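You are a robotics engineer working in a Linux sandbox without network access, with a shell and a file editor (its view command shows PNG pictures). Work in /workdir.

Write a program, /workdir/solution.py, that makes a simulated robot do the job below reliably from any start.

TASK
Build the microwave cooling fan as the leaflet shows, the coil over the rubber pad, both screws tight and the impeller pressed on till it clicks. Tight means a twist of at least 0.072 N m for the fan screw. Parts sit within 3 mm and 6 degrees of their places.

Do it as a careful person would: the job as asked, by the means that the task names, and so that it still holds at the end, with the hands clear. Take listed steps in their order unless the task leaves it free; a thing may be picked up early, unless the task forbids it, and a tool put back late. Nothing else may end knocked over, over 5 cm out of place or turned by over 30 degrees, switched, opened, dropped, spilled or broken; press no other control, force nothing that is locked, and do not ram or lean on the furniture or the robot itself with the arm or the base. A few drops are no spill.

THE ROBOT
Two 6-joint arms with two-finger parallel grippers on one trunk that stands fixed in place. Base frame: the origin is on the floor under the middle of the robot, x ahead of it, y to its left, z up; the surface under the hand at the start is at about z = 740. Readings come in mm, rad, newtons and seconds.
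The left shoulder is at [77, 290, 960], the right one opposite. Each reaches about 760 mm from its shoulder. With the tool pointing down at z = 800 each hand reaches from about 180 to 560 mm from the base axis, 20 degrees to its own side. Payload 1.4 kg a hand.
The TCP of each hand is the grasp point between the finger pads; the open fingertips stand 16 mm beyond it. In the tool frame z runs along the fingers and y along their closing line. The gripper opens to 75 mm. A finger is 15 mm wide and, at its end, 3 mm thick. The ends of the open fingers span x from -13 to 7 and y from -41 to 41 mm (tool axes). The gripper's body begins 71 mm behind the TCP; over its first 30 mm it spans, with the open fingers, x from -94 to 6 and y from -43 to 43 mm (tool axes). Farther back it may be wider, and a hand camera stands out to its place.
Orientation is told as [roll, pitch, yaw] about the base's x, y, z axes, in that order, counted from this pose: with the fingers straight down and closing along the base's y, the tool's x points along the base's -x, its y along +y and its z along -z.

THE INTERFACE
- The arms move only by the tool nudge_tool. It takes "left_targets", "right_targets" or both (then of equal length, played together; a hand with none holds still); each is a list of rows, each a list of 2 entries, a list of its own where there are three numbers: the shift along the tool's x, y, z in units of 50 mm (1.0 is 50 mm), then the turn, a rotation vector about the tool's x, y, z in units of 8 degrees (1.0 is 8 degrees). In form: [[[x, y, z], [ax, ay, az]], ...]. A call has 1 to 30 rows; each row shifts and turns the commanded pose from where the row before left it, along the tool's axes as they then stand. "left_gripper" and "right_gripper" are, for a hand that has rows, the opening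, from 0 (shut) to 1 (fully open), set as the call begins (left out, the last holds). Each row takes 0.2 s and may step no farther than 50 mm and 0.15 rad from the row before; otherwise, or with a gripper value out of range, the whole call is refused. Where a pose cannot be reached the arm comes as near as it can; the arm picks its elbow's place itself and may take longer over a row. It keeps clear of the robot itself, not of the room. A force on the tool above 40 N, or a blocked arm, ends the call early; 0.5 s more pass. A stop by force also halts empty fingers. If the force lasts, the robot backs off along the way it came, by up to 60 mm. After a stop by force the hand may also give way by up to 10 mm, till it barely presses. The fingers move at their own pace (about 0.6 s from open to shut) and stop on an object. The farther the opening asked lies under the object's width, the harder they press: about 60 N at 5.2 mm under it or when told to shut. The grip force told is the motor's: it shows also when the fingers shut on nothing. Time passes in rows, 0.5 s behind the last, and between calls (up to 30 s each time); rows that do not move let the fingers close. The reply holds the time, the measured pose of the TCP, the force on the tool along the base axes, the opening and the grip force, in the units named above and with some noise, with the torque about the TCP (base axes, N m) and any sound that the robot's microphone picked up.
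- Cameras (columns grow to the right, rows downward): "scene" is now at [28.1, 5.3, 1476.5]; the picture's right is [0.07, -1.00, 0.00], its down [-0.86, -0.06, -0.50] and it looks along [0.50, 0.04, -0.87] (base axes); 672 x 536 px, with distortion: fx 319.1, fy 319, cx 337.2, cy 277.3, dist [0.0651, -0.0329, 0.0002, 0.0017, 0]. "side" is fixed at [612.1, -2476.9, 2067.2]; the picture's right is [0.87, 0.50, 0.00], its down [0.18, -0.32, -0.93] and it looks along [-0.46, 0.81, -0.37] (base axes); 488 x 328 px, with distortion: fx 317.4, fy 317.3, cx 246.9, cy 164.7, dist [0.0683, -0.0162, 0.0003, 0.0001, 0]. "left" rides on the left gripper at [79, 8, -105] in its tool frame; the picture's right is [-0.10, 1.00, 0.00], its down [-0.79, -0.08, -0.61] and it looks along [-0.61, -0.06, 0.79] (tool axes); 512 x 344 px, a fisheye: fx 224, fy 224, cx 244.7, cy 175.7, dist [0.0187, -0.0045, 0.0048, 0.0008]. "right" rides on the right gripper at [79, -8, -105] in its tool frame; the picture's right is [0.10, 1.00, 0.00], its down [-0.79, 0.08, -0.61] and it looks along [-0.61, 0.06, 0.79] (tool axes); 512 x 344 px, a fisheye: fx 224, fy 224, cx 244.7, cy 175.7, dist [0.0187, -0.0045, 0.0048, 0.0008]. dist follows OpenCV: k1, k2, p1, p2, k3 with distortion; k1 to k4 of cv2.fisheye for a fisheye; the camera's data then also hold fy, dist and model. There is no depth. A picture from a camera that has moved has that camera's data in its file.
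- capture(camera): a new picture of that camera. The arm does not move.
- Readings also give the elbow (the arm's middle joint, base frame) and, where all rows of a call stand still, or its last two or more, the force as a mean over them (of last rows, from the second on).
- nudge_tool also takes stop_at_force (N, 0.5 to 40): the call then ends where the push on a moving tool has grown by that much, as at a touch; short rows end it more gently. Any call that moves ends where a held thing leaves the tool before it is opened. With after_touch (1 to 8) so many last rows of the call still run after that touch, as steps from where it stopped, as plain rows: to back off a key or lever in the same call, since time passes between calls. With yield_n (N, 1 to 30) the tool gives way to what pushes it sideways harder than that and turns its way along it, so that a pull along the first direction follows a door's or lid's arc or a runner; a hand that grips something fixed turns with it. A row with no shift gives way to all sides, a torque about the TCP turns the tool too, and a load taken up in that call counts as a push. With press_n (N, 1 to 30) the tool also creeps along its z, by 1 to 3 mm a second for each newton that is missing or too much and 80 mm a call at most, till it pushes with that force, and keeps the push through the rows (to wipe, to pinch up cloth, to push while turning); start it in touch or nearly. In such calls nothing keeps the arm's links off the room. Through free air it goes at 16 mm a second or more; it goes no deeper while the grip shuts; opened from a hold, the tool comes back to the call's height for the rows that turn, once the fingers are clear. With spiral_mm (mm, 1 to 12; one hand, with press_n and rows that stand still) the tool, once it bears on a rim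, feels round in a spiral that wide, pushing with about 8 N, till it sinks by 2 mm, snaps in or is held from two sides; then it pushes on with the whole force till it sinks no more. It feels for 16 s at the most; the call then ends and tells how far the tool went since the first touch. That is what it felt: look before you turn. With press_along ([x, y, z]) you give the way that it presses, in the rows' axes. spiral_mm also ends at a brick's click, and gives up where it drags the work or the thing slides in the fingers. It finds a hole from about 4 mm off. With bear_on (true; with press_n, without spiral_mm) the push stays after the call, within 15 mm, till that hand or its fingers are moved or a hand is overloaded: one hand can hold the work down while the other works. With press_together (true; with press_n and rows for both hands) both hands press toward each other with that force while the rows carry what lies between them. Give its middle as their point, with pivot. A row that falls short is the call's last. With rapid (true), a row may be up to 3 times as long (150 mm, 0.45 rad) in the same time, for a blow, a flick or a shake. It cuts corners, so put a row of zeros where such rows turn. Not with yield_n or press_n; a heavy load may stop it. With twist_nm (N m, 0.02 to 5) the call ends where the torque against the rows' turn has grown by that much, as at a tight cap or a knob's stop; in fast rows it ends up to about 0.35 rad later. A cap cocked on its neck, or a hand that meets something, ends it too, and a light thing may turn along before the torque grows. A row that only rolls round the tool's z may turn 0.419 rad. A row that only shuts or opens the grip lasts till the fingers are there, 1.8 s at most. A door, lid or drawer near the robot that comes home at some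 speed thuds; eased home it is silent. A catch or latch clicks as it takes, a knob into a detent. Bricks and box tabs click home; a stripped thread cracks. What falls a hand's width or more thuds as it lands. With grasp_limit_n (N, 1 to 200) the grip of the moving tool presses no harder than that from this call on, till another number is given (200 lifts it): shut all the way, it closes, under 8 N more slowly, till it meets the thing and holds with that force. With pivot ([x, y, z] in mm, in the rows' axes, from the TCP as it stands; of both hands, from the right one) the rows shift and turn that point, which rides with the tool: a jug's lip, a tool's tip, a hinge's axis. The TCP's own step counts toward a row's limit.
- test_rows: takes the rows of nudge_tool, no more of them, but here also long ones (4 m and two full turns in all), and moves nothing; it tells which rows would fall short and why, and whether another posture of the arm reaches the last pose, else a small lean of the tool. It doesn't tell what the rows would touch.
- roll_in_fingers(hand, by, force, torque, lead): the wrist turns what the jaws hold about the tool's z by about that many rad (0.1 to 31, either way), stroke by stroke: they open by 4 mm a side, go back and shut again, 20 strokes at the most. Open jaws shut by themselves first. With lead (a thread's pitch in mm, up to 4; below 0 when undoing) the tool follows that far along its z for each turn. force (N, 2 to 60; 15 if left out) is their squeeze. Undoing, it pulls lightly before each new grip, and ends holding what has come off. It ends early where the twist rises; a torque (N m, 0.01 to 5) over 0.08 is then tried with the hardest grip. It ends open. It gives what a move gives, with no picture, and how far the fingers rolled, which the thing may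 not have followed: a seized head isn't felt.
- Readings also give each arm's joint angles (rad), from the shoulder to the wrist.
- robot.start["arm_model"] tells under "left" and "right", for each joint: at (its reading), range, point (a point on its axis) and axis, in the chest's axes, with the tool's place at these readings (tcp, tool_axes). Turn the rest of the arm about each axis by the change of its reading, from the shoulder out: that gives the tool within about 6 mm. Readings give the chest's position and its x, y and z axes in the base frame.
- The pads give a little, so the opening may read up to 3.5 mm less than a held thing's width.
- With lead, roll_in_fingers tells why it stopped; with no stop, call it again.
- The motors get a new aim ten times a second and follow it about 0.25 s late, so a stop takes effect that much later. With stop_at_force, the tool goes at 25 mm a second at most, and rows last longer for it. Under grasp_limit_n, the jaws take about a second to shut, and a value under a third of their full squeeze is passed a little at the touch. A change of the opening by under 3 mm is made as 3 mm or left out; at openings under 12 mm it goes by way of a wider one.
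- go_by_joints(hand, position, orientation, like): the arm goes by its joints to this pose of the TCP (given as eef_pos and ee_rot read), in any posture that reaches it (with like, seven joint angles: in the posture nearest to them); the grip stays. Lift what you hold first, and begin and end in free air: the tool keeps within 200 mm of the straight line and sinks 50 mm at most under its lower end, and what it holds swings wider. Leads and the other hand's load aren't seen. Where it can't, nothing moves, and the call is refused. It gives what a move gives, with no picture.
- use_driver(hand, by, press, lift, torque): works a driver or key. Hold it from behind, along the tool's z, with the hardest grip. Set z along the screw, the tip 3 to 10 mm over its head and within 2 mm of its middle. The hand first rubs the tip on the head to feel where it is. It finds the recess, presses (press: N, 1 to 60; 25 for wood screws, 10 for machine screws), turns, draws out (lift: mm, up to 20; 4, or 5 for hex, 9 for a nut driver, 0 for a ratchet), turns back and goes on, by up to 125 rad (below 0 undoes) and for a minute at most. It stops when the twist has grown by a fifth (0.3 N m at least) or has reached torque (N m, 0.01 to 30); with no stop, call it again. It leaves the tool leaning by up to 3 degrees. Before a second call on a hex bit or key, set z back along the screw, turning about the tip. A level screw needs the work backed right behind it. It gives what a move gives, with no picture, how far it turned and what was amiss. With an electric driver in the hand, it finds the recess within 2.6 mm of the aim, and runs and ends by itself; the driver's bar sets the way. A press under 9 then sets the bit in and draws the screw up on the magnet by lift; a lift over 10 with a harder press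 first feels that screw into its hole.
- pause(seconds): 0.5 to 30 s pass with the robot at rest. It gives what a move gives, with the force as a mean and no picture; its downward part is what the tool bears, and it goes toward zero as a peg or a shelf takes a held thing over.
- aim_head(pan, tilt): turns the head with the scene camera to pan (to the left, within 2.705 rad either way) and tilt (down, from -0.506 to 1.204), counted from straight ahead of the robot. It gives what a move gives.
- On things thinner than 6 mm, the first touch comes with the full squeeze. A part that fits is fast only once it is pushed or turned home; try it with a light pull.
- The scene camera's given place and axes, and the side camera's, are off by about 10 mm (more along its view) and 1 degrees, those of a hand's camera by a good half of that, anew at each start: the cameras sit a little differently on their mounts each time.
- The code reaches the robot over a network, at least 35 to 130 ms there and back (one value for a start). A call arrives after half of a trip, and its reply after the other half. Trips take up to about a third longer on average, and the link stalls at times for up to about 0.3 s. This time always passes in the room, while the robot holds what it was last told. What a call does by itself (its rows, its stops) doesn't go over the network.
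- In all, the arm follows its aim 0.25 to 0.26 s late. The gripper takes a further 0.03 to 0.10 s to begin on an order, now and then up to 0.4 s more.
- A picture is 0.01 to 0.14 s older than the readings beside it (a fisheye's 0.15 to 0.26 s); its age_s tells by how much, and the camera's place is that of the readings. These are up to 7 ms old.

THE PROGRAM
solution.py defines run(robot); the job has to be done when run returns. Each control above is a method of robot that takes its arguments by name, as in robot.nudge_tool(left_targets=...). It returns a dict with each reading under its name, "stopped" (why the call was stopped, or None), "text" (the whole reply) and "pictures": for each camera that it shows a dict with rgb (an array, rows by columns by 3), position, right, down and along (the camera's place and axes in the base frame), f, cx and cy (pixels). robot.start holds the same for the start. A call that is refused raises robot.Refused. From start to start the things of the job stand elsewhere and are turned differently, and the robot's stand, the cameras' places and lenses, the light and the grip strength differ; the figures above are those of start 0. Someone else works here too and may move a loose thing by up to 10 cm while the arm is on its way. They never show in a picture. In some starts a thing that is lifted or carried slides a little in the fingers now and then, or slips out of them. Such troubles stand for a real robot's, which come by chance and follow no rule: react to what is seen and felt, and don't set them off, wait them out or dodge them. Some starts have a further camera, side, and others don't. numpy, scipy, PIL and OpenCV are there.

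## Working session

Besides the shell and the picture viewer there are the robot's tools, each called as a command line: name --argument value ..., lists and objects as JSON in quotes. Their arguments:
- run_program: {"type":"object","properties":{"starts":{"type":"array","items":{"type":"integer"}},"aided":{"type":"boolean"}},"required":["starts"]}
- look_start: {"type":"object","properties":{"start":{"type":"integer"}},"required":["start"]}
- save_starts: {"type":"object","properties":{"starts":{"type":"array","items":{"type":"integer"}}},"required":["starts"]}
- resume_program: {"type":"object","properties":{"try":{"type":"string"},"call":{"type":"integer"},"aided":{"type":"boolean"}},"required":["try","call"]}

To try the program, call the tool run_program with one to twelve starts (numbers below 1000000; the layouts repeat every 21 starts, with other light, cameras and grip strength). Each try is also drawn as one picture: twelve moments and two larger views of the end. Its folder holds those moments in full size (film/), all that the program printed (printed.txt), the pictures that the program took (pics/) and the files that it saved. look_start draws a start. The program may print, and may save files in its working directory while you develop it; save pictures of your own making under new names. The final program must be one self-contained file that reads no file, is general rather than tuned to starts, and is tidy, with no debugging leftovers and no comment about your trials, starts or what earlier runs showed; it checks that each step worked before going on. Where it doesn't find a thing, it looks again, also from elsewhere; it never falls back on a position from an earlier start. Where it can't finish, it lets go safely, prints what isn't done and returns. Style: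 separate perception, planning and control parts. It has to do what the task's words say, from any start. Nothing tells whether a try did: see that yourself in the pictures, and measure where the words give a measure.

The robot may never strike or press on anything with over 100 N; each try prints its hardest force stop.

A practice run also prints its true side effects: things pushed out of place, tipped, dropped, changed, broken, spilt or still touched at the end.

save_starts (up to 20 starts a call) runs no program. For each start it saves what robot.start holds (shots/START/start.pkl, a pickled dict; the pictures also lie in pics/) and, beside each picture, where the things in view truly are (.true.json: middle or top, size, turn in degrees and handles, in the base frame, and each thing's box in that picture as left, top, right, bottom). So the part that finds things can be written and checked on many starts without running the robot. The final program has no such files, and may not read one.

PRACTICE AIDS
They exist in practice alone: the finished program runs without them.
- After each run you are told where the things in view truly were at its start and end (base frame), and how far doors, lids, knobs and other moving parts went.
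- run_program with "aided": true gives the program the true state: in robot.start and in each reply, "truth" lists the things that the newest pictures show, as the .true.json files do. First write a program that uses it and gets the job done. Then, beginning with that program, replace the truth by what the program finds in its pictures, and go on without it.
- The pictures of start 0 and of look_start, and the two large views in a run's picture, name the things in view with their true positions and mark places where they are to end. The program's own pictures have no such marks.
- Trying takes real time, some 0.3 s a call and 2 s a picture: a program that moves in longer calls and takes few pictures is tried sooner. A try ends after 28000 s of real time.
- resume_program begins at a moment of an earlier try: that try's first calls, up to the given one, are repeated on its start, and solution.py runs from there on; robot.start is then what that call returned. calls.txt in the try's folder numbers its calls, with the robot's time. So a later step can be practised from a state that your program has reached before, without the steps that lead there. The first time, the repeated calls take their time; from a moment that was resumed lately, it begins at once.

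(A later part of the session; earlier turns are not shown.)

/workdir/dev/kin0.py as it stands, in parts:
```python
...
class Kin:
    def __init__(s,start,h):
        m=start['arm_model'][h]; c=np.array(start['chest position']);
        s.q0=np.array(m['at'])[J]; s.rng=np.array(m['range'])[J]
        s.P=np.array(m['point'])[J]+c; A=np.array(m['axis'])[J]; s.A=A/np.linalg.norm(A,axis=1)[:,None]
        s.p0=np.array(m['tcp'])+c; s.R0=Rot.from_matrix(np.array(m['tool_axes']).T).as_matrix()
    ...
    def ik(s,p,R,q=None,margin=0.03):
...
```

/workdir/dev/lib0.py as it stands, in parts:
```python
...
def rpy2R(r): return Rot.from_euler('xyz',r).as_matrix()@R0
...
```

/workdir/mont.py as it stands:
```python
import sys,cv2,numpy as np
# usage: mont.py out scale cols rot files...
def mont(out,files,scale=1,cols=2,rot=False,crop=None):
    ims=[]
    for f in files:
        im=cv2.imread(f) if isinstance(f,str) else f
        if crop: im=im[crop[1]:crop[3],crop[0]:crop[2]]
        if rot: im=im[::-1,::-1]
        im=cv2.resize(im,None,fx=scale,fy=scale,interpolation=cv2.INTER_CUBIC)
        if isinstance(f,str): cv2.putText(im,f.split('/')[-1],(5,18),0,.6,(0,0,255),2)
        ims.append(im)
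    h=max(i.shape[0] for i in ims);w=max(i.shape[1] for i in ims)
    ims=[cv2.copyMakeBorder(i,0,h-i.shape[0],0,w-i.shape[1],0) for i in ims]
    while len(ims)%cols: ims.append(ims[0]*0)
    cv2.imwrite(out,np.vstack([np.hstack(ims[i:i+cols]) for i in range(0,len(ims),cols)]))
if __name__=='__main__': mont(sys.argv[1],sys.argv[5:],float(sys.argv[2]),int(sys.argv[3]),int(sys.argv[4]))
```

```bash
cd /workdir; cat > t.py <<'E'
exec(open('dev/lib0.py').read());exec(open('dev/kin0.py').read())
np.set_printoptions(precision=1,suppress=True,linewidth=170)
for s,h in((0,'right'),(11,'left')):
    L=pickle.load(open(f'runs/006_start{s}/log.pkl','rb')); K=Kin(L[0]['reply'],h)
    qp=K.q0;qcp=K.q0;n=0
    for e in L[2:]:
        r=e['reply']
        if h+'_joint angles' not in r: continue
        n+=1
        q=np.array(r[h+'_joint angles'])[J]; qc,_=K.ik(*e['cmd'][h],q)
        q,_=K.ik(np.array(r[h+'_eef_pos']),rpy2R(r[h+'_ee_rot']),q)
        if n<16 or (n>26 and s==0): print(n,'err mrad',(qc-q)*1e3,'dcmd',np.round((qc-qcp)*1e3),'dp',r[h+'_eef_pos']-e['cmd'][h][0],np.array(r[h+'_ft_force']))
        qp=q;qcp=qc
E
python3 t.py
```

```text
1 err mrad [  0.5  25.2 -21.6  12.1  16.9 -14. ] dcmd [1180.  724. -725. -305.  177.  107.] dp [-2.3  2.1  5.3] [-6.1 -5.  -1. ]
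2 err mrad [ -3.7 -40.8  20.  -26.1 -19.8  15.5] dcmd [-373. -111.  168. -180. -430.  356.] dp [ -3.2  -2.7 -15.5] [7.3 1.1 0.5]
3 err mrad [ -2.5  39.4 -55.3  44.4  18.   15.4] dcmd [ 148.  163. -500.  385.  148.   16.] dp [-0.4  3.7  5.5] [-6.2 -1.4 -2.2]
4 err mrad [  2.8 -25.3   3.7 -15.6  17.2  16.2] dcmd [ 206. -306.  824. -499.  442.  627.] dp [ -5.1  -1.9 -10.8] [5.6 3.3 0.1]
5 err mrad [ -4.7  46.8 -60.8  43.7 -17.4 -17.2] dcmd [ -312.   400.  -761.   540.  -660. -1338.] dp [-0.3 -0.2  6.7] [-9.4 -0.8 -2.1]
6 err mrad [  1.9  35.  -37.9  33.8  18.4  17.3] dcmd [ 407. -129.   69.   -1.  784. 1737.] dp [-0.4  1.8  6.4] [-7.4 -6.5 -2.5]
7 err mrad [ -9.2 -31.3  13.7 -22.1 -12.5 -15.2] dcmd [  -57.  -432.   756.  -498.  -402. -1490.] dp [-3.9  0.4 -9.7] [4.3 4.5 0.5]
8 err mrad [ -8.  -23.7  40.3 -16.6 -14.9  13.6] dcmd [ -250.   742. -1136.   654.  -324.   799.] dp [ 0.8  1.4 -2.6] [5.3 2.  0.5]
9 err mrad [  3.9 -31.3 -26.6  -7.9  18.2  15.2] dcmd [ 139. -244.  247. -153.  505.  229.] dp [ -8.4  -3.7 -22.8] [ 0.5 -0.3 -2.1]
10 err mrad [ -1.3 -35.1   8.6 -27.1 -15.  -15.1] dcmd [-218. -278.  734. -631. -268. -191.] dp [ -6.5  -2.9 -15.6] [ 5.   1.4 -1. ]
11 err mrad [  1.2 -27.2   1.   10.6  19.6  20.4] dcmd [251. -47.  77. -25. 304. 888.] dp [ -1.6   1.9 -12.1] [ 2.   1.1 -2. ]
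12 err mrad [ -3.1 -24.5   9.   24.5  -8.9  -7.8] dcmd [-113. -170.   14.  265. -106. -443.] dp [ 7.   3.  -6.1] [ 3.4  2.6 -0.5]
13 err mrad [  6.4  26.1 -23.3  21.4 -12.9 -16.5] dcmd [   43.   382.  -532.   218.  -336. -1039.] dp [ 2.7 -3.8  6.2] [-7.8 -3.4 -1.6]
14 err mrad [  4.3   1.2   0.2 -17.6  18.1  15.4] dcmd [  30.  -38.  196. -260.  447.  900.] dp [-4.  -1.7 -0.7] [2.8 1.  0.8]
15 err mrad [ -3.7  34.5 -30.8  28.  -17.2  17.2] dcmd [-228.  199. -531.  508. -503.  155.] dp [ 1.7 -1.   7.6] [-9.3 -1.8 -2.3]
27 err mrad [  5.7  24.5 -25.2 -20.4 -10.7 -13. ] dcmd [  38.  169.  -71.  -11.  -21. -880.] dp [-7.7 -7.6  3.4] [-4.5 -2.5 -0.7]
28 err mrad [  2.5  33.  -34.2 -10.9 -12.9 -13.1] dcmd [ -3.  12. -21.   8.  -1.  -3.] dp [-7.7 -6.4  5. ] [-6.5 -3.9 -1.1]
29 err mrad [  1.1  36.  -42.1  -2.  -11.8 -12.6] dcmd [ -3.  12. -21.   9.  -1.  -2.] dp [-7.8 -5.5  4.5] [-6.3 -2.7 -0.9]
30 err mrad [ -2.1  35.1 -40.3   3.2 -13.2 -13.6] dcmd [ -3.  13. -22.   9.  -1.  -2.] dp [-6.7 -3.6  4.8] [-6.6 -2.6 -1.7]
31 err mrad [ -2.5  37.4 -44.2  11.7 -13.7 -15. ] dcmd [ -3.  13. -22.   9.  -1.  -2.] dp [-5.6 -2.9  5.1] [-6.3 -2.9 -1.4]
32 err mrad [ -3.8  34.8 -36.2  19.4 -14.5 -14.3] dcmd [ -3.  13. -23.  10.  -1.  -2.] dp [-2.2 -0.9  6.5] [-7.4 -2.6 -0.8]
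33 err mrad [ -4.8  31.7 -33.7  26.  -15.1 -13.4] dcmd [ -2.  13. -23.  10.  -1.  -2.] dp [-0.4  0.3  6.1] [-8.1 -1.3 -1.2]
34 err mrad [ -3.7  23.1 -18.3  22.2 -14.2 -10.4] dcmd [  2. -13.  23. -10.   1.   2.] dp [2.1 0.8 6.3] [-2.5 -0.8 -0.2]
35 err mrad [ -2.   11.9   1.2  14.  -13.4  -7.8] dcmd [  3. -13.  23. -10.   1.   2.] dp [4.6 1.  6.3] [2.5 0.7 1.7]
36 err mrad [ -1.2  -2.2   4.8   2.5 -12.9  -6.1] dcmd [  3. -13.  22.  -9.   1.   2.] dp [ 2.1 -0.5  0.4] [3.7 2.1 1.1]
37 err mrad [  0.3 -13.5   9.7  -5.1 -11.8  -2.8] dcmd [  3. -13.  22.  -9.   1.   2.] dp [ 1.1 -1.7 -3.6] [5.  1.  0.9]
38 err mrad [  2.9 -22.6  11.2 -10.6 -10.4  -1.3] dcmd [  3. -12.  21.  -9.   1.   3.] dp [-0.  -3.3 -7.4] [6.4 2.2 0.2]
39 err mrad [  5.6 -34.7   8.8 -20.   -9.4   2.3] dcmd [  3. -12.  21.  -8.   1.   3.] dp [ -3.2  -6.1 -13.6] [6.9 2.9 0.1]
40 err mrad [  5.8 -32.3   8.5 -18.1  -9.    3.4] dcmd [  3. -12.  20.  -8.   1.   3.] dp [ -2.6  -5.9 -12.5] [6.7 2.4 0.5]
41 err mrad [  6.5 -35.2  12.2 -19.   -8.2   6. ] dcmd [  3. -12.  20.  -8.   1.   3.] dp [ -1.9  -5.9 -12.7] [6.6 2.7 0.6]
42 err mrad [  6.4 -33.8  13.9 -22.1  -7.3   8.8] dcmd [  3. -12.  19.  -8.   1.   3.] dp [ -2.   -5.9 -11.6] [7.  3.5 0.6]
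43 err mrad [  6.2 -31.7  12.4 -22.7  -7.8  10.5] dcmd [  3. -12.  19.  -8.   1.   3.] dp [ -2.3  -6.1 -11. ] [6.4 1.7 1.1]
44 err mrad [  3.5 -20.   -6.8 -13.3  -8.6   7.9] dcmd [ -3.  12. -19.   8.  -1.  -3.] dp [ -4.9  -5.9 -10.9] [3.9 1.8 0.1]
45 err mrad [  1.   -8.5 -25.8  -5.7  -9.3   5.6] dcmd [ -3.  12. -19.   8.  -1.  -3.] dp [ -7.8  -6.  -10.9] [-1.5  0.  -1.3]
46 err mrad [ -0.6   0.9 -31.   -0.9  -9.8   4.1] dcmd [ -3.  12. -20.   8.  -1.  -3.] dp [-7.6 -5.1 -8.1] [-3.2 -2.  -0.7]
47 err mrad [ -2.1  12.4 -31.6   7.2 -10.8   0.7] dcmd [ -3.  12. -20.   8.  -1.  -3.] dp [-5.3 -3.3 -3. ] [-5.  -2.  -0.5]
48 err mrad [  2.2  18.2 -41.2  13.1  -7.9   6.7] dcmd [ 6.  5. -9.  4.  2.  6.] dp [-5.3 -5.3 -2.9] [-5.2 -3.  -1.9]
49 err mrad [  6.6  22.2 -34.9  14.7  -6.   12.8] dcmd [ 6.  6. -9.  4.  2.  6.] dp [-2.1 -6.1  0.7] [-4.8 -3.3 -1.6]
50 err mrad [  3.9  27.4 -29.5  18.1  -5.4  15. ] dcmd [  6.   6. -10.   4.   2.   6.] dp [-0.1 -3.8  4.7] [-5.2 -3.4 -1.6]
51 err mrad [  6.5  31.5 -28.1  21.6  -3.7  17.5] dcmd [  6.   6. -10.   4.   2.   6.] dp [ 1.8 -4.1  7.1] [-6.5 -3.4 -1.5]
52 err mrad [  4.6  30.9 -32.   26.2  -1.8  17.7] dcmd [  6.   6. -10.   4.   2.   6.] dp [ 1.3 -3.   5.9] [-6.6 -3.1 -1.5]
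53 err mrad [  6.   32.  -33.2  29.3  -2.2  17.1] dcmd [  6.   6. -10.   4.   2.   5.] dp [ 2.1 -3.4  6.2] [-6.8 -3.8 -1.3]
54 err mrad [  1.2  25.8 -22.7  24.9  -1.6  12.6] dcmd [-6. -6. 10. -4. -2. -5.] dp [ 2.2 -0.5  6.2] [-5.1 -2.6 -1.7]
55 err mrad [ -1.5  20.  -12.8  20.7  -3.    8. ] dcmd [-6. -6. 10. -4. -2. -6.] dp [2.8 1.2 6.2] [-1.5 -0.5 -0.5]
56 err mrad [-5.4 16.6 -7.7 19.1 -5.   1.5] dcmd [-6. -6. 10. -4. -2. -6.] dp [2.7 3.1 6. ] [0.7 0.9 1.8]
57 err mrad [-10.8  11.3   0.9  15.7  -6.6  -3.7] dcmd [-6. -6. 10. -4. -2. -6.] dp [2.7 5.9 5.9] [2.4 0.7 0.6]
58 err mrad [-11.    5.    9.8  11.1  -8.1  -8.7] dcmd [-6. -6.  9. -4. -2. -6.] dp [3.5 6.3 5.4] [3.2 1.  1.7]
59 err mrad [-10.4  -0.5   5.    6.3  -9.3 -12.9] dcmd [-6. -6.  9. -4. -2. -6.] dp [1.  4.8 1.4] [3.2 3.5 1.3]
60 err mrad [ -9.3  -4.6   3.7   4.8 -11.1 -12.9] dcmd [-6. -5.  9. -4. -2. -6.] dp [ 0.4  3.6 -0.9] [3.  2.9 0.7]
61 err mrad [ -9.1  -9.5   0.8  -0.5 -13.1 -13.8] dcmd [-6. -5.  9. -4. -2. -6.] dp [-1.7  2.2 -4. ] [5.  2.9 0.3]
62 err mrad [-10.  -15.1  10.4  -4.3 -15.1 -13.6] dcmd [-6. -5.  9. -3. -2. -6.] dp [-0.5  2.8 -4. ] [4.  2.5 0.9]
63 err mrad [ -9.4 -16.9   5.   -2.9 -15.9 -12. ] dcmd [-6. -5.  8. -3. -2. -6.] dp [-1.5  1.8 -6.2] [5.6 2.4 0.9]
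64 err mrad [ -4.3 -11.8  -3.6   0.5 -14.1  -6.2] dcmd [ 6.  5. -8.  3.  2.  6.] dp [-1.7 -0.8 -6.2] [ 4.1  1.8 -0.2]
65 err mrad [ -1.4  -8.5  -9.    1.6 -12.6  -1.5] dcmd [ 6.  5. -9.  3.  2.  6.] dp [-2.1 -2.4 -6.2] [ 3.1  1.8 -0.8]
66 err mrad [  3.3  -1.8 -19.9   6.8 -10.7   4.9] dcmd [ 6.  5. -9.  4.  2.  6.] dp [-2.4 -4.9 -6.1] [ 1.2  0.1 -0.6]
67 err mrad [  6.2   2.3 -26.8   9.6  -9.5   8.6] dcmd [ 6.  5. -9.  4.  2.  6.] dp [-2.7 -6.5 -6.1] [-1.4 -1.6 -0.4]
68 err mrad [  5.8   0.2 -34.4  19.3  -9.6   8.3] dcmd [-0. -2. -9. 11.  0.  0.] dp [-2.7 -6.3 -8.9] [-1.9 -2.4 -1.6]
69 err mrad [  5.3  -2.1 -40.6  28.8  -9.7   7.8] dcmd [ 0. -2. -9. 11.  0.  0.] dp [ -2.4  -5.9 -11.4] [-2.9 -1.9 -2.4]
70 err mrad [  5.3  -4.4 -37.9  32.5 -10.1   9.6] dcmd [ 0. -2. -9. 11.  0.  0.] dp [ -0.9  -5.4 -11.6] [-1.2 -1.7 -2.1]
71 err mrad [  4.8  -6.9 -41.4  34.3  -9.3   9.2] dcmd [-0. -2. -9. 11. -0. -0.] dp [ -1.6  -5.3 -13.6] [-2.1 -1.8 -2.4]
72 err mrad [  3.4  -7.2 -38.7  36.   -9.6   7.9] dcmd [  0.  -1. -10.  11.   0.   0.] dp [ -0.7  -4.2 -13. ] [-2.7 -1.2 -1.4]
73 err mrad [  3.9  -8.9 -37.8  32.8  -9.6   8.3] dcmd [ -0.  -1. -10.  11.  -0.  -0.] dp [ -1.1  -4.6 -13.6] [-1.9 -1.5 -3.3]
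74 err mrad [  3.8  -6.3 -29.8  21.1  -9.6   8.3] dcmd [ -0.   1.  10. -11.  -0.  -0.] dp [ -1.6  -4.8 -10.5] [ 0.2 -0.5 -1.6]
75 err mrad [  3.7  -5.4 -19.2   9.7  -9.6   8.2] dcmd [ -0.   1.  10. -11.  -0.   0.] dp [-1.5 -4.7 -7.5] [-0.3 -0.9 -1.2]
76 err mrad [  3.5  -3.  -11.5   0.5  -9.7   8. ] dcmd [ -0.   2.   9. -11.  -0.  -0.] dp [-1.5 -4.6 -4.5] [ 0.9  0.2 -0.4]
77 err mrad [ 3.4 -1.  -3.3 -9.7 -9.7  7.9] dcmd [ -0.   2.   9. -11.  -0.   0.] dp [-1.6 -4.6 -1.6] [2.6 1.3 0.2]
78 err mrad [  3.3   1.4   4.3 -17.6  -9.2   9.6] dcmd [ -0.   2.   9. -11.  -0.  -0.] dp [-1.3 -4.4  1.4] [4.3 1.  0.4]
79 err mrad [  2.8   1.9   5.9 -19.7  -9.3   9.2] dcmd [  0.   2.   9. -11.   0.   0.] dp [-1.4 -4.2  2. ] [4.  2.  1.3]
80 err mrad [  3.    3.4   9.2 -21.4  -9.2   9.3] dcmd [  0.   2.   9. -11.   0.   0.] dp [-0.8 -4.   3.5] [2.8 0.6 1.9]
81 err mrad [  2.9   6.9   7.6 -21.4  -9.2   9.3] dcmd [ -0.   2.   8. -11.   0.   0.] dp [-0.9 -4.   4.6] [3.7 1.4 1.6]
82 err mrad [  2.8   9.   12.2 -22.1  -9.2   9.1] dcmd [  0.   2.   8. -10.   0.   0.] dp [ 0.3 -3.4  6.8] [2.8 0.7 2.1]
83 err mrad [  3.   12.3   6.1 -18.3  -9.1   9.4] dcmd [  0.   2.   8. -10.   0.   0.] dp [-0.1 -3.7  6.7] [3.3 1.  2.5]
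84 err mrad [ 2.6  9.6 -2.7 -6.8 -9.2  8.9] dcmd [ 0. -3. -8. 10.  0.  0.] dp [-0.2 -3.5  3.4] [2.3 0.6 1.3]
85 err mrad [  2.4   7.2 -10.3   3.2  -9.3   8.7] dcmd [ 0. -2. -8. 10.  0. -0.] dp [-0.2 -3.4  0.5] [ 0.4 -1.   0.5]
86 err mrad [  2.3   5.3 -19.1  13.9  -9.3   8.7] dcmd [ 0. -2. -8. 10.  0. -0.] dp [-0.3 -3.4 -2.5] [ 0.7 -1.1  0.2]
87 err mrad [  2.2   2.8 -26.6  23.8  -9.4   8.5] dcmd [-0. -2. -9. 11. -0. -0.] dp [-0.2 -3.3 -5.4] [-0.3 -0.9 -1.8]
88 err mrad [  1.4   0.9 -22.8  22.   -9.6   7.8] dcmd [0. 0. 0. 0. 0. 0.] dp [ 0.1 -2.8 -5.3] [-0.7 -0.5 -0.5]
89 err mrad [  1.2   0.8 -22.2  21.6  -9.6   7.7] dcmd [0. 0. 0. 0. 0. 0.] dp [ 0.1 -2.7 -5.2] [-1.6 -0.7 -0.6]
90 err mrad [  0.8   2.6 -24.8  24.3  -9.7   7.3] dcmd [0. 0. 0. 0. 0. 0.] dp [ 0.1 -2.5 -5. ] [-0.8 -0.5 -0.2]
1 err mrad [ -3.8  21.4 -27.6  10.2  22.4  10.4] dcmd [ 907.  514. -259. -172.  342.  514.] dp [-6.4  1.6  0.5] [-1.2  4.4  0.4]
2 err mrad [ -1.2 -16.  -21.6  17.8 -19.3 -19.4] dcmd [-405.  -64. -224.   72. -269.  -63.] dp [  0.2   2.3 -11.4] [ 0.2  0.2 -1.2]
3 err mrad [  7.7 -25.2  13.  -18.6 -20.1 -17.8] dcmd [   48.  -249.   614.  -448.   -49. -1283.] dp [ 0.8  6.  -4.2] [ 4.6 -1.5  0.1]
4 err mrad [  6.9  24.5 -18.5  24.4  21.2  17.1] dcmd [ 157.  411. -651.  519.  444. 1889.] dp [ 0.4 -1.2  3.7] [-2.2  3.7 -0.8]
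5 err mrad [ -6.5  17.2 -19.5  22.  -18.5 -18.3] dcmd [ -353.  -256.   464.  -215.  -780. -2161.] dp [-0.1  0.8  0.3] [-5.2  1.7 -0.3]
6 err mrad [  8.5  25.3 -26.4  26.3  24.4  24.4] dcmd [ 181.   90. -331.  132.  357. 1397.] dp [-0.3  0.2  2.2] [-4.   4.8 -1.5]
7 err mrad [ -3.1  19.8 -16.6  19.  -15.  -15.5] dcmd [-253.    1.  -41.  205. -172. -853.] dp [0.6 0.7 1.8] [-3.4  1.4 -1.2]
8 err mrad [ -2.   26.    3.5 -14.6 -19.1 -12.7] dcmd [-233.  116.   58. -277. -288.  -83.] dp [-0.5  2.   9.7] [ 0.2 -1.   1.5]
9 err mrad [  5.2 -26.4  16.6 -24.2  23.6 -12. ] dcmd [ 374. -237.  189. -156.  325. -230.] dp [-3.6 -0.7 -5.7] [ 4.5 -3.   1.6]
10 err mrad [  8.7 -27.6  17.3 -14.   18.2  21.7] dcmd [  46. -156.  298. -222.  395. 1289.] dp [ 0.2  0.7 -4.9] [ 4.1 -2.8  0.4]
11 err mrad [ -1.1  27.3 -26.8  23.1 -14.9 -13.1] dcmd [-312.  279. -297.  272. -432. -205.] dp [-0.2  1.6  2.1] [-4.7  1.4 -0.2]
12 err mrad [  8.7 -16.9  15.8 -21.4 -12.5 -14.5] dcmd [ 364. -628.  640. -435.  -99. -737.] dp [ 1.5  3.8 -1.2] [ 3.  -1.3  1.1]
13 err mrad [  7.   27.  -30.7  31.5  18.5  20.3] dcmd [ 379.  714. -898.  701.  528. 1282.] dp [-0.3  0.4  1.4] [-2.6  5.4 -2. ]
14 err mrad [  2.  -13.2 -14.3 -17.  -20.3 -19.7] dcmd [-505. -141.  112. -207. -409. -618.] dp [-5.7  6.9 -8.3] [-0.1  0.7 -1.9]
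15 err mrad [  7.  -21.8  11.3  23.2 -20.3 -17.3] dcmd [  73. -129.  174.  117. -222. -942.] dp [ 9.2 -0.  -4.9] [ 4.8 -1.9 -0.2]
```

```bash
cd /workdir; python3 -c "
from mont import *
P='runs/005_start0/pics/'
def c(f,x,y,r,s=None):
    im=cv2.imread(P+f)[::-1,::-1]; im=cv2.getRectSubPix(np.ascontiguousarray(im),(2*r,2*r),(x,y)); im=np.clip(im*1.35,0,255).astype(np.uint8)
    return cv2.resize(im,(500,500),interpolation=cv2.INTER_CUBIC)
mont('v/a.png',[c('030_right.png',233,252,58),c('030_right.png',348,288,25),c('033_right.png',235,262,58),c('033_right.png',127,236,25),c('043_right.png',120,200,70),c('043_right.png',286,238,22),c('043_right.png',299,181,20),c('056_left.png',275,238,20),c('048_left.png',283,278,60),c('053_left.png',280,275,70),c('036_right.png',266,284,30),c('039_right.png',265,290,75)],1,4)
"
```

```text
(no output)
```

View /workdir/v/a.png

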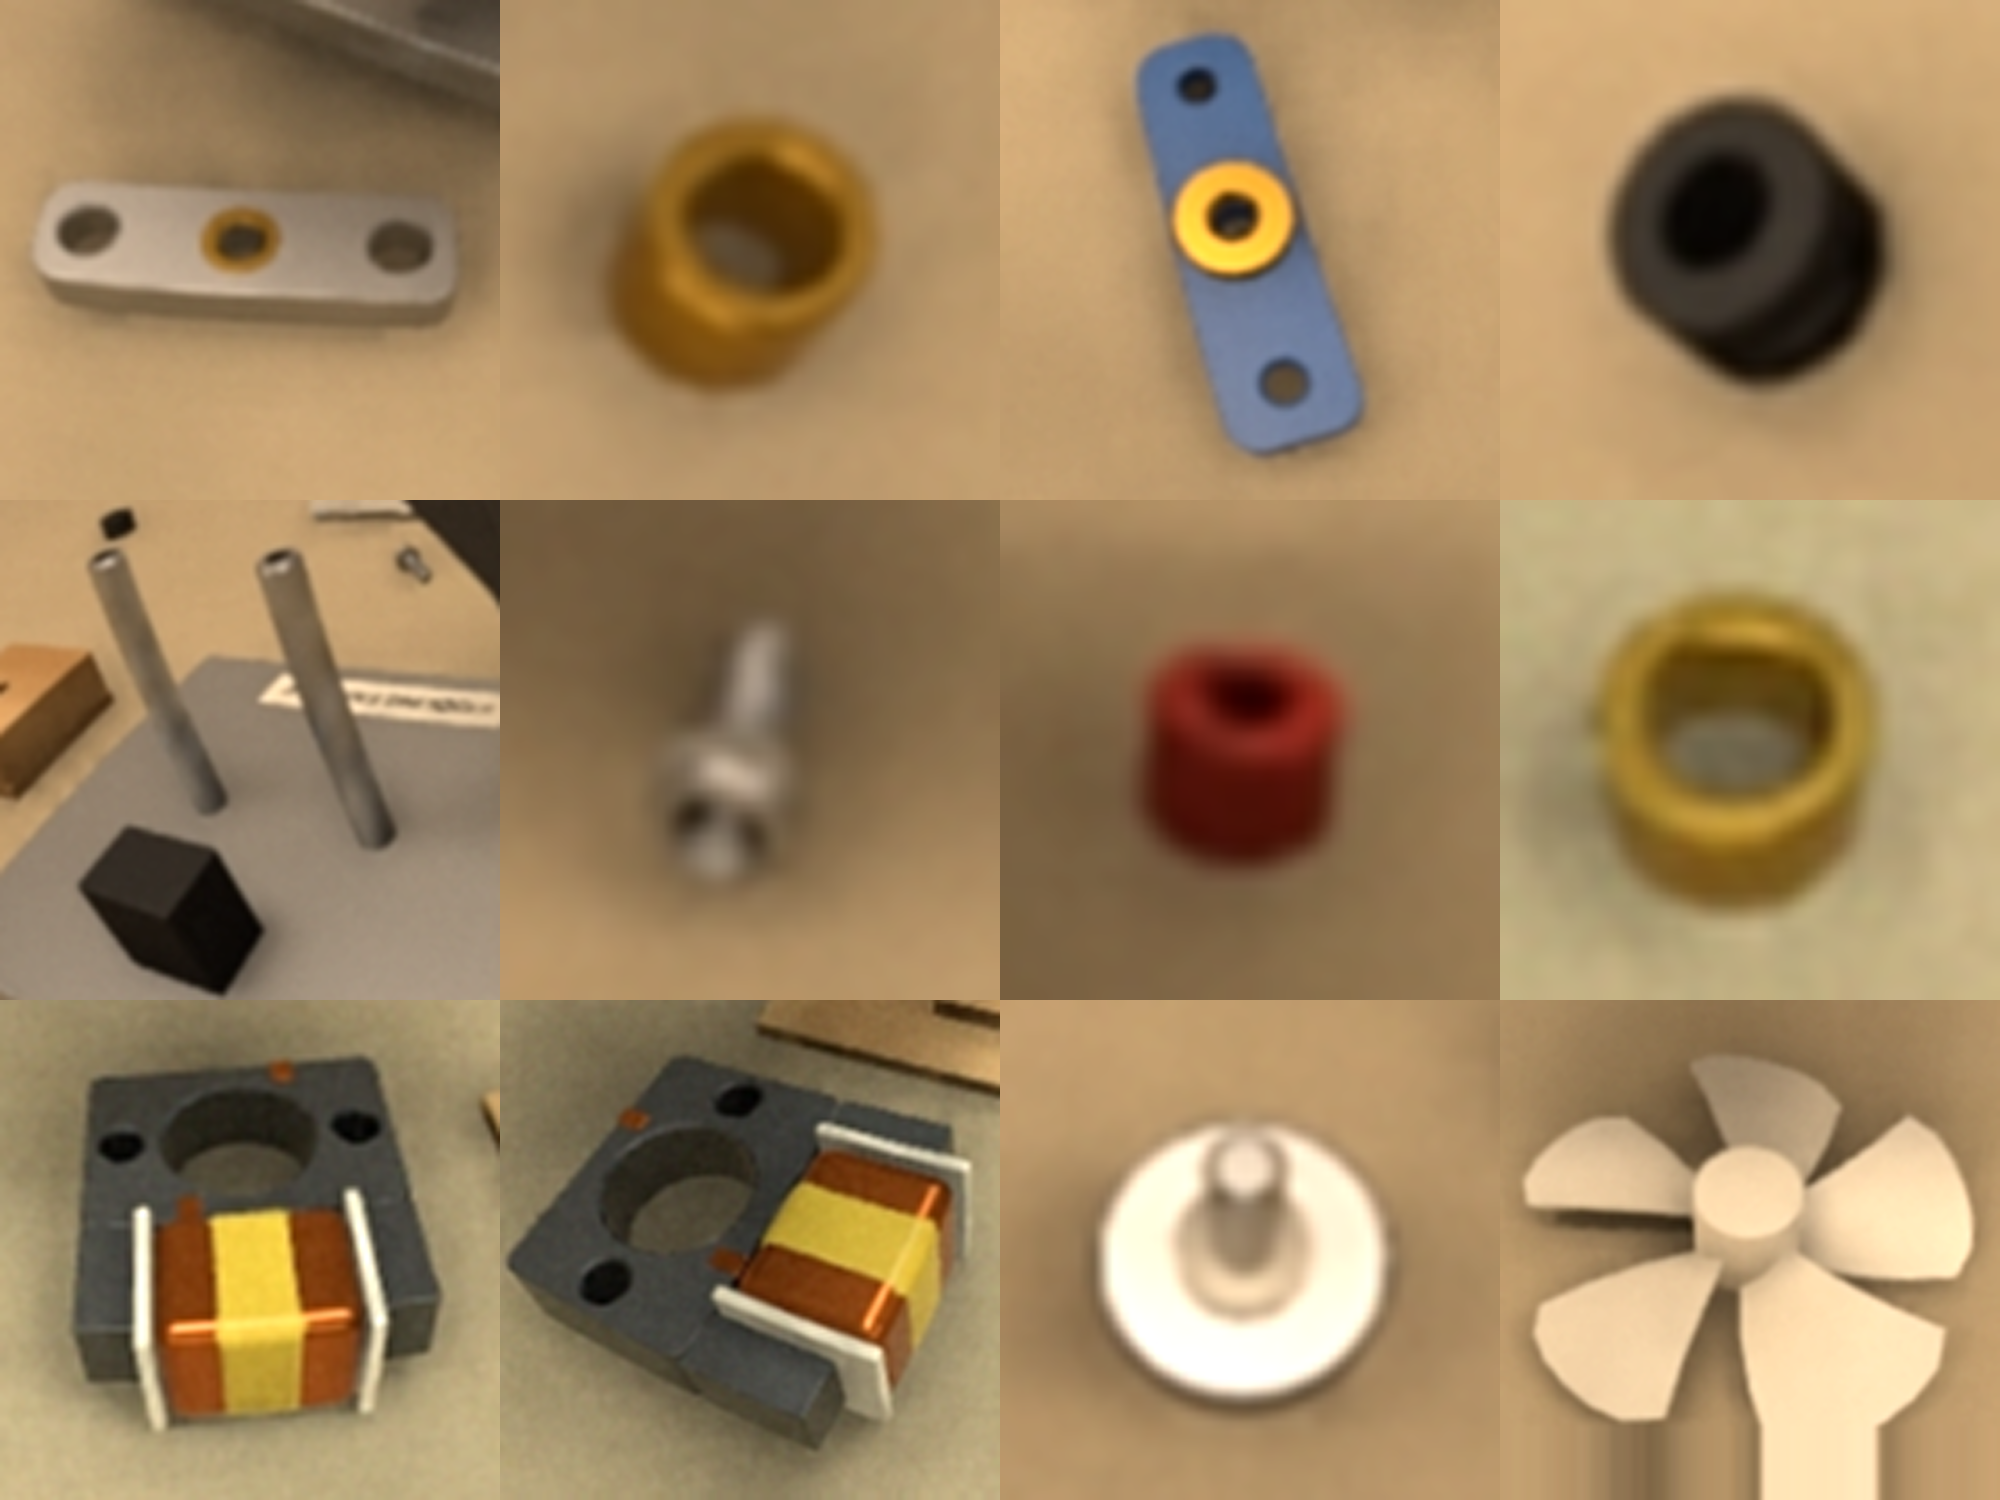

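```bash
cd /workdir; cat > dev/vis0.py <<'E'
def T(R=None,p=None):
    M=np.eye(4)
    if R is not None: M[:3,:3]=R
    if p is not None: M[:3,3]=p
    return M
def inv(M): return T(M[:3,:3].T,-M[:3,:3].T@M[:3,3])
def app(M,X): return np.asarray(X)@M[:3,:3].T+M[:3,3]
def rot(v): return cv2.Rodrigues(np.asarray(v,float))[0]
def logR(R): return Rot.from_matrix(R).as_rotvec()
def Rz(a): return rot([0,0,a])
def unit(v): return v/np.maximum(np.linalg.norm(v,axis=-1,keepdims=True),1e-12)
def expT(d): return T(rot(d[3:]),d[:3])
class View:
    def __init__(s,pic):
        s.rgb=pic['rgb']; s.f=np.array([pic['f'],pic['fy']]); s.c=np.array([pic['cx'],pic['cy']]); s.k=np.array(pic['dist'])
        s.T=T(Rot.from_matrix(np.array([pic['right'],pic['down'],pic['along']]).T).as_matrix(),pic['position'])
        s.img=cv2.GaussianBlur(s.rgb.astype(np.float32),(0,0),.6)
        s.ok=np.ones(s.rgb.shape[:2],np.uint8)
        h,w=s.ok.shape; yy,xx=np.mgrid[:h,:w]; s.ok[np.hypot(xx-s.c[0],yy-s.c[1])>250]=0; s.ok[:3]=0;s.ok[-3:]=0;s.ok[:,:3]=0;s.ok[:,-3:]=0
    def project(s,X):
        r=np.maximum(np.hypot(X[...,0],X[...,1]),1e-9); t=np.arctan2(r,X[...,2]); t2=t*t; k=s.k
        d=t*(1+t2*(k[0]+t2*(k[1]+t2*(k[2]+t2*k[3]))))
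        return X[...,:2]*(d/r)[...,None]*s.f+s.c
    def rays(s,px):
        m=(np.asarray(px,float)-s.c)/s.f; d=np.maximum(np.linalg.norm(m,axis=-1),1e-9); t=d.copy(); k=s.k
        for _ in range(8):
            t2=t*t; t=d/(1+t2*(k[0]+t2*(k[1]+t2*(k[2]+t2*k[3]))))
        return np.concatenate([m*(np.sin(t)/d)[...,None],np.cos(t)[...,None]],-1)
    def sample(s,px,img=None):
        px=px.astype(np.float32)
        return cv2.remap(s.img if img is None else img,px[...,0],px[...,1],cv2.INTER_CUBIC,borderMode=cv2.BORDER_REPLICATE)
    def usable(s,px):
        i=np.clip(np.rint(px).astype(int),0,np.array(s.ok.shape[::-1])-1)
        return s.ok[i[...,1],i[...,0]]>0
class Model:
    def __init__(s): s.P=[];s.D=[];s.boxes=[];s.cyls=[];s.sil=[];s.tag=[]
    def line(s,a,b,n,tag=''):
        a=np.array(a,float);b=np.array(b,float); u=(np.arange(n)+.5)/n
        s.P.append(a+u[:,None]*(b-a)); s.D.append(np.tile(unit(b-a),(n,1))); s.tag+=[tag]*n
    def circle(s,x,y,z,r,n=20,tag='',a0=0,a1=2*np.pi):
        a=a0+(np.arange(n)+.5)/n*(a1-a0)
        s.P.append(np.c_[x+r*np.cos(a),y+r*np.sin(a),np.full(n,z)]); s.D.append(np.c_[-np.sin(a),np.cos(a),np.zeros(n)]); s.tag+=[tag]*n
    def rect(s,x0,x1,y0,y1,z,n,r=0,tag=''):
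        s.line([x0+r,y0,z],[x1-r,y0,z],n[0],tag);s.line([x1-r,y1,z],[x0+r,y1,z],n[0],tag);s.line([x1,y0+r,z],[x1,y1-r,z],n[1],tag);s.line([x0,y1-r,z],[x0,y0+r,z],n[1],tag)
    def box(s,x0,x1,y0,y1,z0,z1,n,r=0,tag='',foot=True):
        s.boxes.append([x0,y0,z0,x1,y1,z1]); s.rect(x0,x1,y0,y1,z1,n,r,tag+'top')
        if foot: s.rect(x0,x1,y0,y1,z0,n,r,tag+'foot')
        if n[2]:
            for x in(x0,x1):
                for y in(y0,y1): s.line([x,y,z0],[x,y,z1],n[2],tag+'up')
    def cyl(s,x,y,r,z0,z1,n=16,m=4,tag='',foot=True,top=True):
        s.cyls.append([x,y,r,z0,z1]); s.sil.append((x,y,r,z0,z1,m,tag+'sil'))
        if top: s.circle(x,y,z1,r,n,tag+'top')
        if foot: s.circle(x,y,z0,r,n,tag+'foot')
    def edges(s,eye):
        P=list(s.P);D=list(s.D);tag=list(s.tag)
        for x,y,r,z0,z1,m,t in s.sil:
            d=eye[:2]-[x,y]; L=max(np.hypot(*d),r*1.01); a=np.arctan2(d[1],d[0]); b=np.arccos(r/L); z=z0+(np.arange(m)+.5)/m*(z1-z0)
            for sg in(1,-1):
                P.append(np.c_[np.full(m,x+r*np.cos(a+sg*b)),np.full(m,y+r*np.sin(a+sg*b)),z]); D.append(np.tile([0,0,-sg*1.],(m,1))); tag+=[t]*m
        return np.vstack(P),np.vstack(D),np.array(tag)
    def hides(s,eye,P,grow=-.15):
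        d=eye-P; d=np.where(np.abs(d)<1e-9,1e-9,d); hid=np.zeros(len(P),bool)
        for b in s.boxes:
            t0=(np.array(b[:3])-grow-P)/d; t1=(np.array(b[3:])+grow-P)/d
            lo=np.minimum(t0,t1).max(1); hi=np.maximum(t0,t1).min(1); hid|=(hi>np.maximum(lo,0))&(lo<1)
        for x,y,r,z0,z1 in s.cyls:
            o=P[:,:2]-[x,y]; a=(d[:,:2]**2).sum(1); b=(o*d[:,:2]).sum(1); c=(o*o).sum(1)-(r+grow)**2; q=b*b-a*c; w=np.sqrt(np.maximum(q,0))
            t0=(z0-grow-P[:,2])/d[:,2]; t1=(z1+grow-P[:,2])/d[:,2]
            lo=np.maximum((-b-w)/a,np.minimum(t0,t1)); hi=np.minimum((-b+w)/a,np.maximum(t0,t1)); hid|=(q>0)&(hi>np.maximum(lo,0))&(lo<1)
        return hid
def visible(v,model,M):
    eye=inv(M)[:3,3]; P,D,tag=model.edges(eye); X=app(M,P); px=v.project(X)
    t=v.project(app(M,P+.1*D))-px; n=unit(t)[:,::-1]*[1,-1]
    ok=~model.hides(eye,P)&v.usable(px)
    return np.flatnonzero(ok),P,px,n,tag
def measure(v,px,n,reach,sig):
    s=np.arange(-reach-1,reach+1.01,.5); prof=v.sample(px[:,None]+s[None,:,None]*n[:,None])
    g=np.linalg.norm(prof[:,2:]-prof[:,:-2],axis=2); s=s[1:-1]
    pk=(g[:,1:-1]>=g[:,:-2])&(g[:,1:-1]>g[:,2:]); sc=np.where(pk,np.sqrt(g[:,1:-1])*np.exp(-.5*(s[1:-1]/sig)**2),0)
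    i=sc.argmax(1)+1; r=np.arange(len(px)); a,b,c=g[r,i-1],g[r,i],g[r,i+1]
    off=s[i]+.25*(a-c)/np.minimum(a-2*b+c,-1e-6)
    return off,np.where(sc.max(1)>0,b,0)
def jac(v,M,P,n):
    p0=v.project(app(M,P)); Jm=np.empty((len(P),6))
    for k in range(6):
        d=np.zeros(6); d[k]=1e-2 if k<3 else 1e-4
        Jm[:,k]=((v.project(app(M@expT(d),P))-p0)*n).sum(1)/d[k]
    return Jm
def coarse(v,model,M,reach):
    i,P,px,n,_=visible(v,model,M); px=px[i];n=n[i]
    im=cv2.GaussianBlur(v.img,(0,0),1.); gx=cv2.Sobel(im,-1,1,0)/8; gy=cv2.Sobel(im,-1,0,1)/8
    s=np.arange(-reach,reach+1,1); S=np.stack(np.meshgrid(s,s),-1).reshape(-1,2)
    q=np.clip(np.rint(px).astype(int)[None]+S[:,None],0,[511,343])
    g=np.linalg.norm(gx[q[...,1],q[...,0]]*n[:,:1]+gy[q[...,1],q[...,0]]*n[:,1:],axis=2)
    sc=(g/(g+5)*v.ok[q[...,1],q[...,0]]).mean(1); k=sc.argmax(); c=px.mean(0); a,b=v.rays(np.array([c,c+S[k]]))
    return T(rot(np.cross(a,b)))@M
def fit(v,model,M,prior=(10,10,10,.1,.1,.1),reaches=(6,4,3,2,2,1.5,1.5)):
    M0=M; W0=1/np.array(prior,float)**2
    for reach in reaches:
        i,P,px,n,tag=visible(v,model,M); P,px,n,tag=P[i],px[i],n[i],tag[i]
        off,g=measure(v,px,n,reach,reach*.7); Jm=jac(v,M,P,n); w0=g**2/(g**2+6**2)
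        E=inv(M0)@M; e0=np.r_[E[:3,3],logR(E[:3,:3])]; d=np.zeros(6)
        for it in range(4):
            r=off-Jm@d; sg=max(.3,reach*.25/(1+it*.3)); w=w0/(1+(r/sg)**2)**2/sg**2/3
            H=Jm.T@(Jm*w[:,None])+np.diag(W0); d=np.linalg.solve(H,Jm.T@(w*off)-W0*e0)
        M=M@expT(d)
    r=off-Jm@d
    return M,dict(good=np.mean((np.abs(r)<.6)&(g>4)),rms=np.median(np.abs(r)),px=px+off[:,None]*n,n=n,r=r,g=g,idx=i,tag=tag,w=w,cov=np.linalg.inv(H))
def draw(v,items,scale=4,pad=12,size=None):
    pts=[]
    for model,M in items:
        i,P,px,n,_=visible(v,model,M); pts.append((px[i],n[i]))
    A=np.vstack([p for p,_ in pts]); lo=np.maximum(A.min(0)-pad,0).astype(int); hi=np.minimum(A.max(0)+pad,[512,344]).astype(int)
    if size: scale=size/(hi-lo).max()
    im=cv2.resize(np.clip(v.rgb[lo[1]:hi[1],lo[0]:hi[0],::-1]*1.3,0,255).astype(np.uint8),None,fx=scale,fy=scale,interpolation=cv2.INTER_CUBIC)
    for (px,n),col in zip(pts,[(0,255,0),(255,0,255),(255,255,0),(0,0,255)]*4):
        for p,m in zip((px-lo+.5)*scale-.5,n):
            t=np.array([m[1],-m[0]])*2; cv2.line(im,tuple(np.rint((p-t)*8).astype(int)),tuple(np.rint((p+t)*8).astype(int)),col,1,cv2.LINE_AA,3)
    return im[::-1,::-1]
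E
cat > dev/calib.py <<'E'
for f in('lib0','kin0','vis0'): exec(open(f'dev/{f}.py').read())
from mont import mont
np.set_printoptions(precision=2,suppress=True,linewidth=170)
def base_model(d):
    m=Model(); m.box(-70,70,-57.5,57.5,0,d['h'],(30,26,0),3,'plate',foot=False)
    for sx in(-1,1): m.cyl(sx*d['px'],d['py'],d['pr'],d['h'],d['top'],10,16,'post')
    m.box(-d['qx'],d['qx'],d['qy0'],d['qy1'],d['h'],d['qz'],(6,5,5),0,'pad')
    m.rect(-d['lx'],d['lx'],d['ly0'],d['ly1'],d['h'],(14,3),0,'label')
    return m
def bundle(views,poses,make,d,keys,iters=4,prior=(10,10,10,.1,.1,.1)):
    for it in range(iters):
        H=np.eye(len(keys))*.5;bb=np.zeros(len(keys)); m=make(d); md=[make({**d,k:d[k]+.01}) for k in keys];Q=[]
        for j,v in enumerate(views):
            M,q=fit(v,m,poses[j],prior,reaches=(3,2,1.5)); poses[j]=M; Q.append((q['good'],q['rms']))
            eye=inv(M)[:3,3]; P=m.edges(eye)[0][q['idx']]; p0=v.project(app(M,P))
            A=np.array([((v.project(app(M,x.edges(eye)[0][q['idx']]))-p0)*q['n']).sum(1)/.01 for x in md]).T
            B=jac(v,M,P,q['n']); r=((q['px']-p0)*q['n']).sum(1); w=q['g']**2/(q['g']**2+36)/(1+(r/.7)**2)
            Hb=np.linalg.inv(B.T@(B*w[:,None])+np.diag(.1/np.array(prior)**2)); C=A.T@(B*w[:,None])
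            H+=A.T@(A*w[:,None])-C@Hb@C.T; bb+=A.T@(w*r)-C@Hb@(B.T@(w*r))
        x=np.linalg.solve(H,bb)
        for k,dx in zip(keys,x): d[k]+=dx
        print(np.mean(Q,0),{k:round(float(d[k]),2) for k in keys})
    return d
def truthT(t): return T(Rz(np.radians(t['yaw'])),[t['centre'][0],t['centre'][1],740])
E
cat > t.py <<'E'
exec(open('dev/calib.py').read())
d=dict(h=8,px=22.5,py=0,pr=4,top=72,qx=11,qy0=22,qy1=38,qz=30,lx=32,ly0=-52,ly1=-40)
L=pickle.load(open('runs/006_start11/log.pkl','rb'))
B=truthT([t for t in L[0]['reply']['truth'] if t['name']=='fan base'][0])
ims=[]
for e in [e for e in L if 'pic' in e][:8]:
    v=View(e['pic']); M=inv(v.T)@B; m=base_model(d)
    M=coarse(v,m,M,26); M,q=fit(v,m,M); print(q['good'],q['rms'])
    ims.append(draw(v,[(m,M)],size=500))
mont('v/a.png',ims,1,4)
E
python3 t.py
```

```text
0.48028673835125446 0.5659698811461039
0.3944223107569721 0.5686645359993543
0.5313653136531366 0.42577825758568266
0.45188284518828453 0.47309034914932113
0.5928571428571429 0.36324100406562043
0.3418181818181818 0.658005066380494
0.6232394366197183 0.33404498996098164
0.7473309608540926 0.25679606530160476
```

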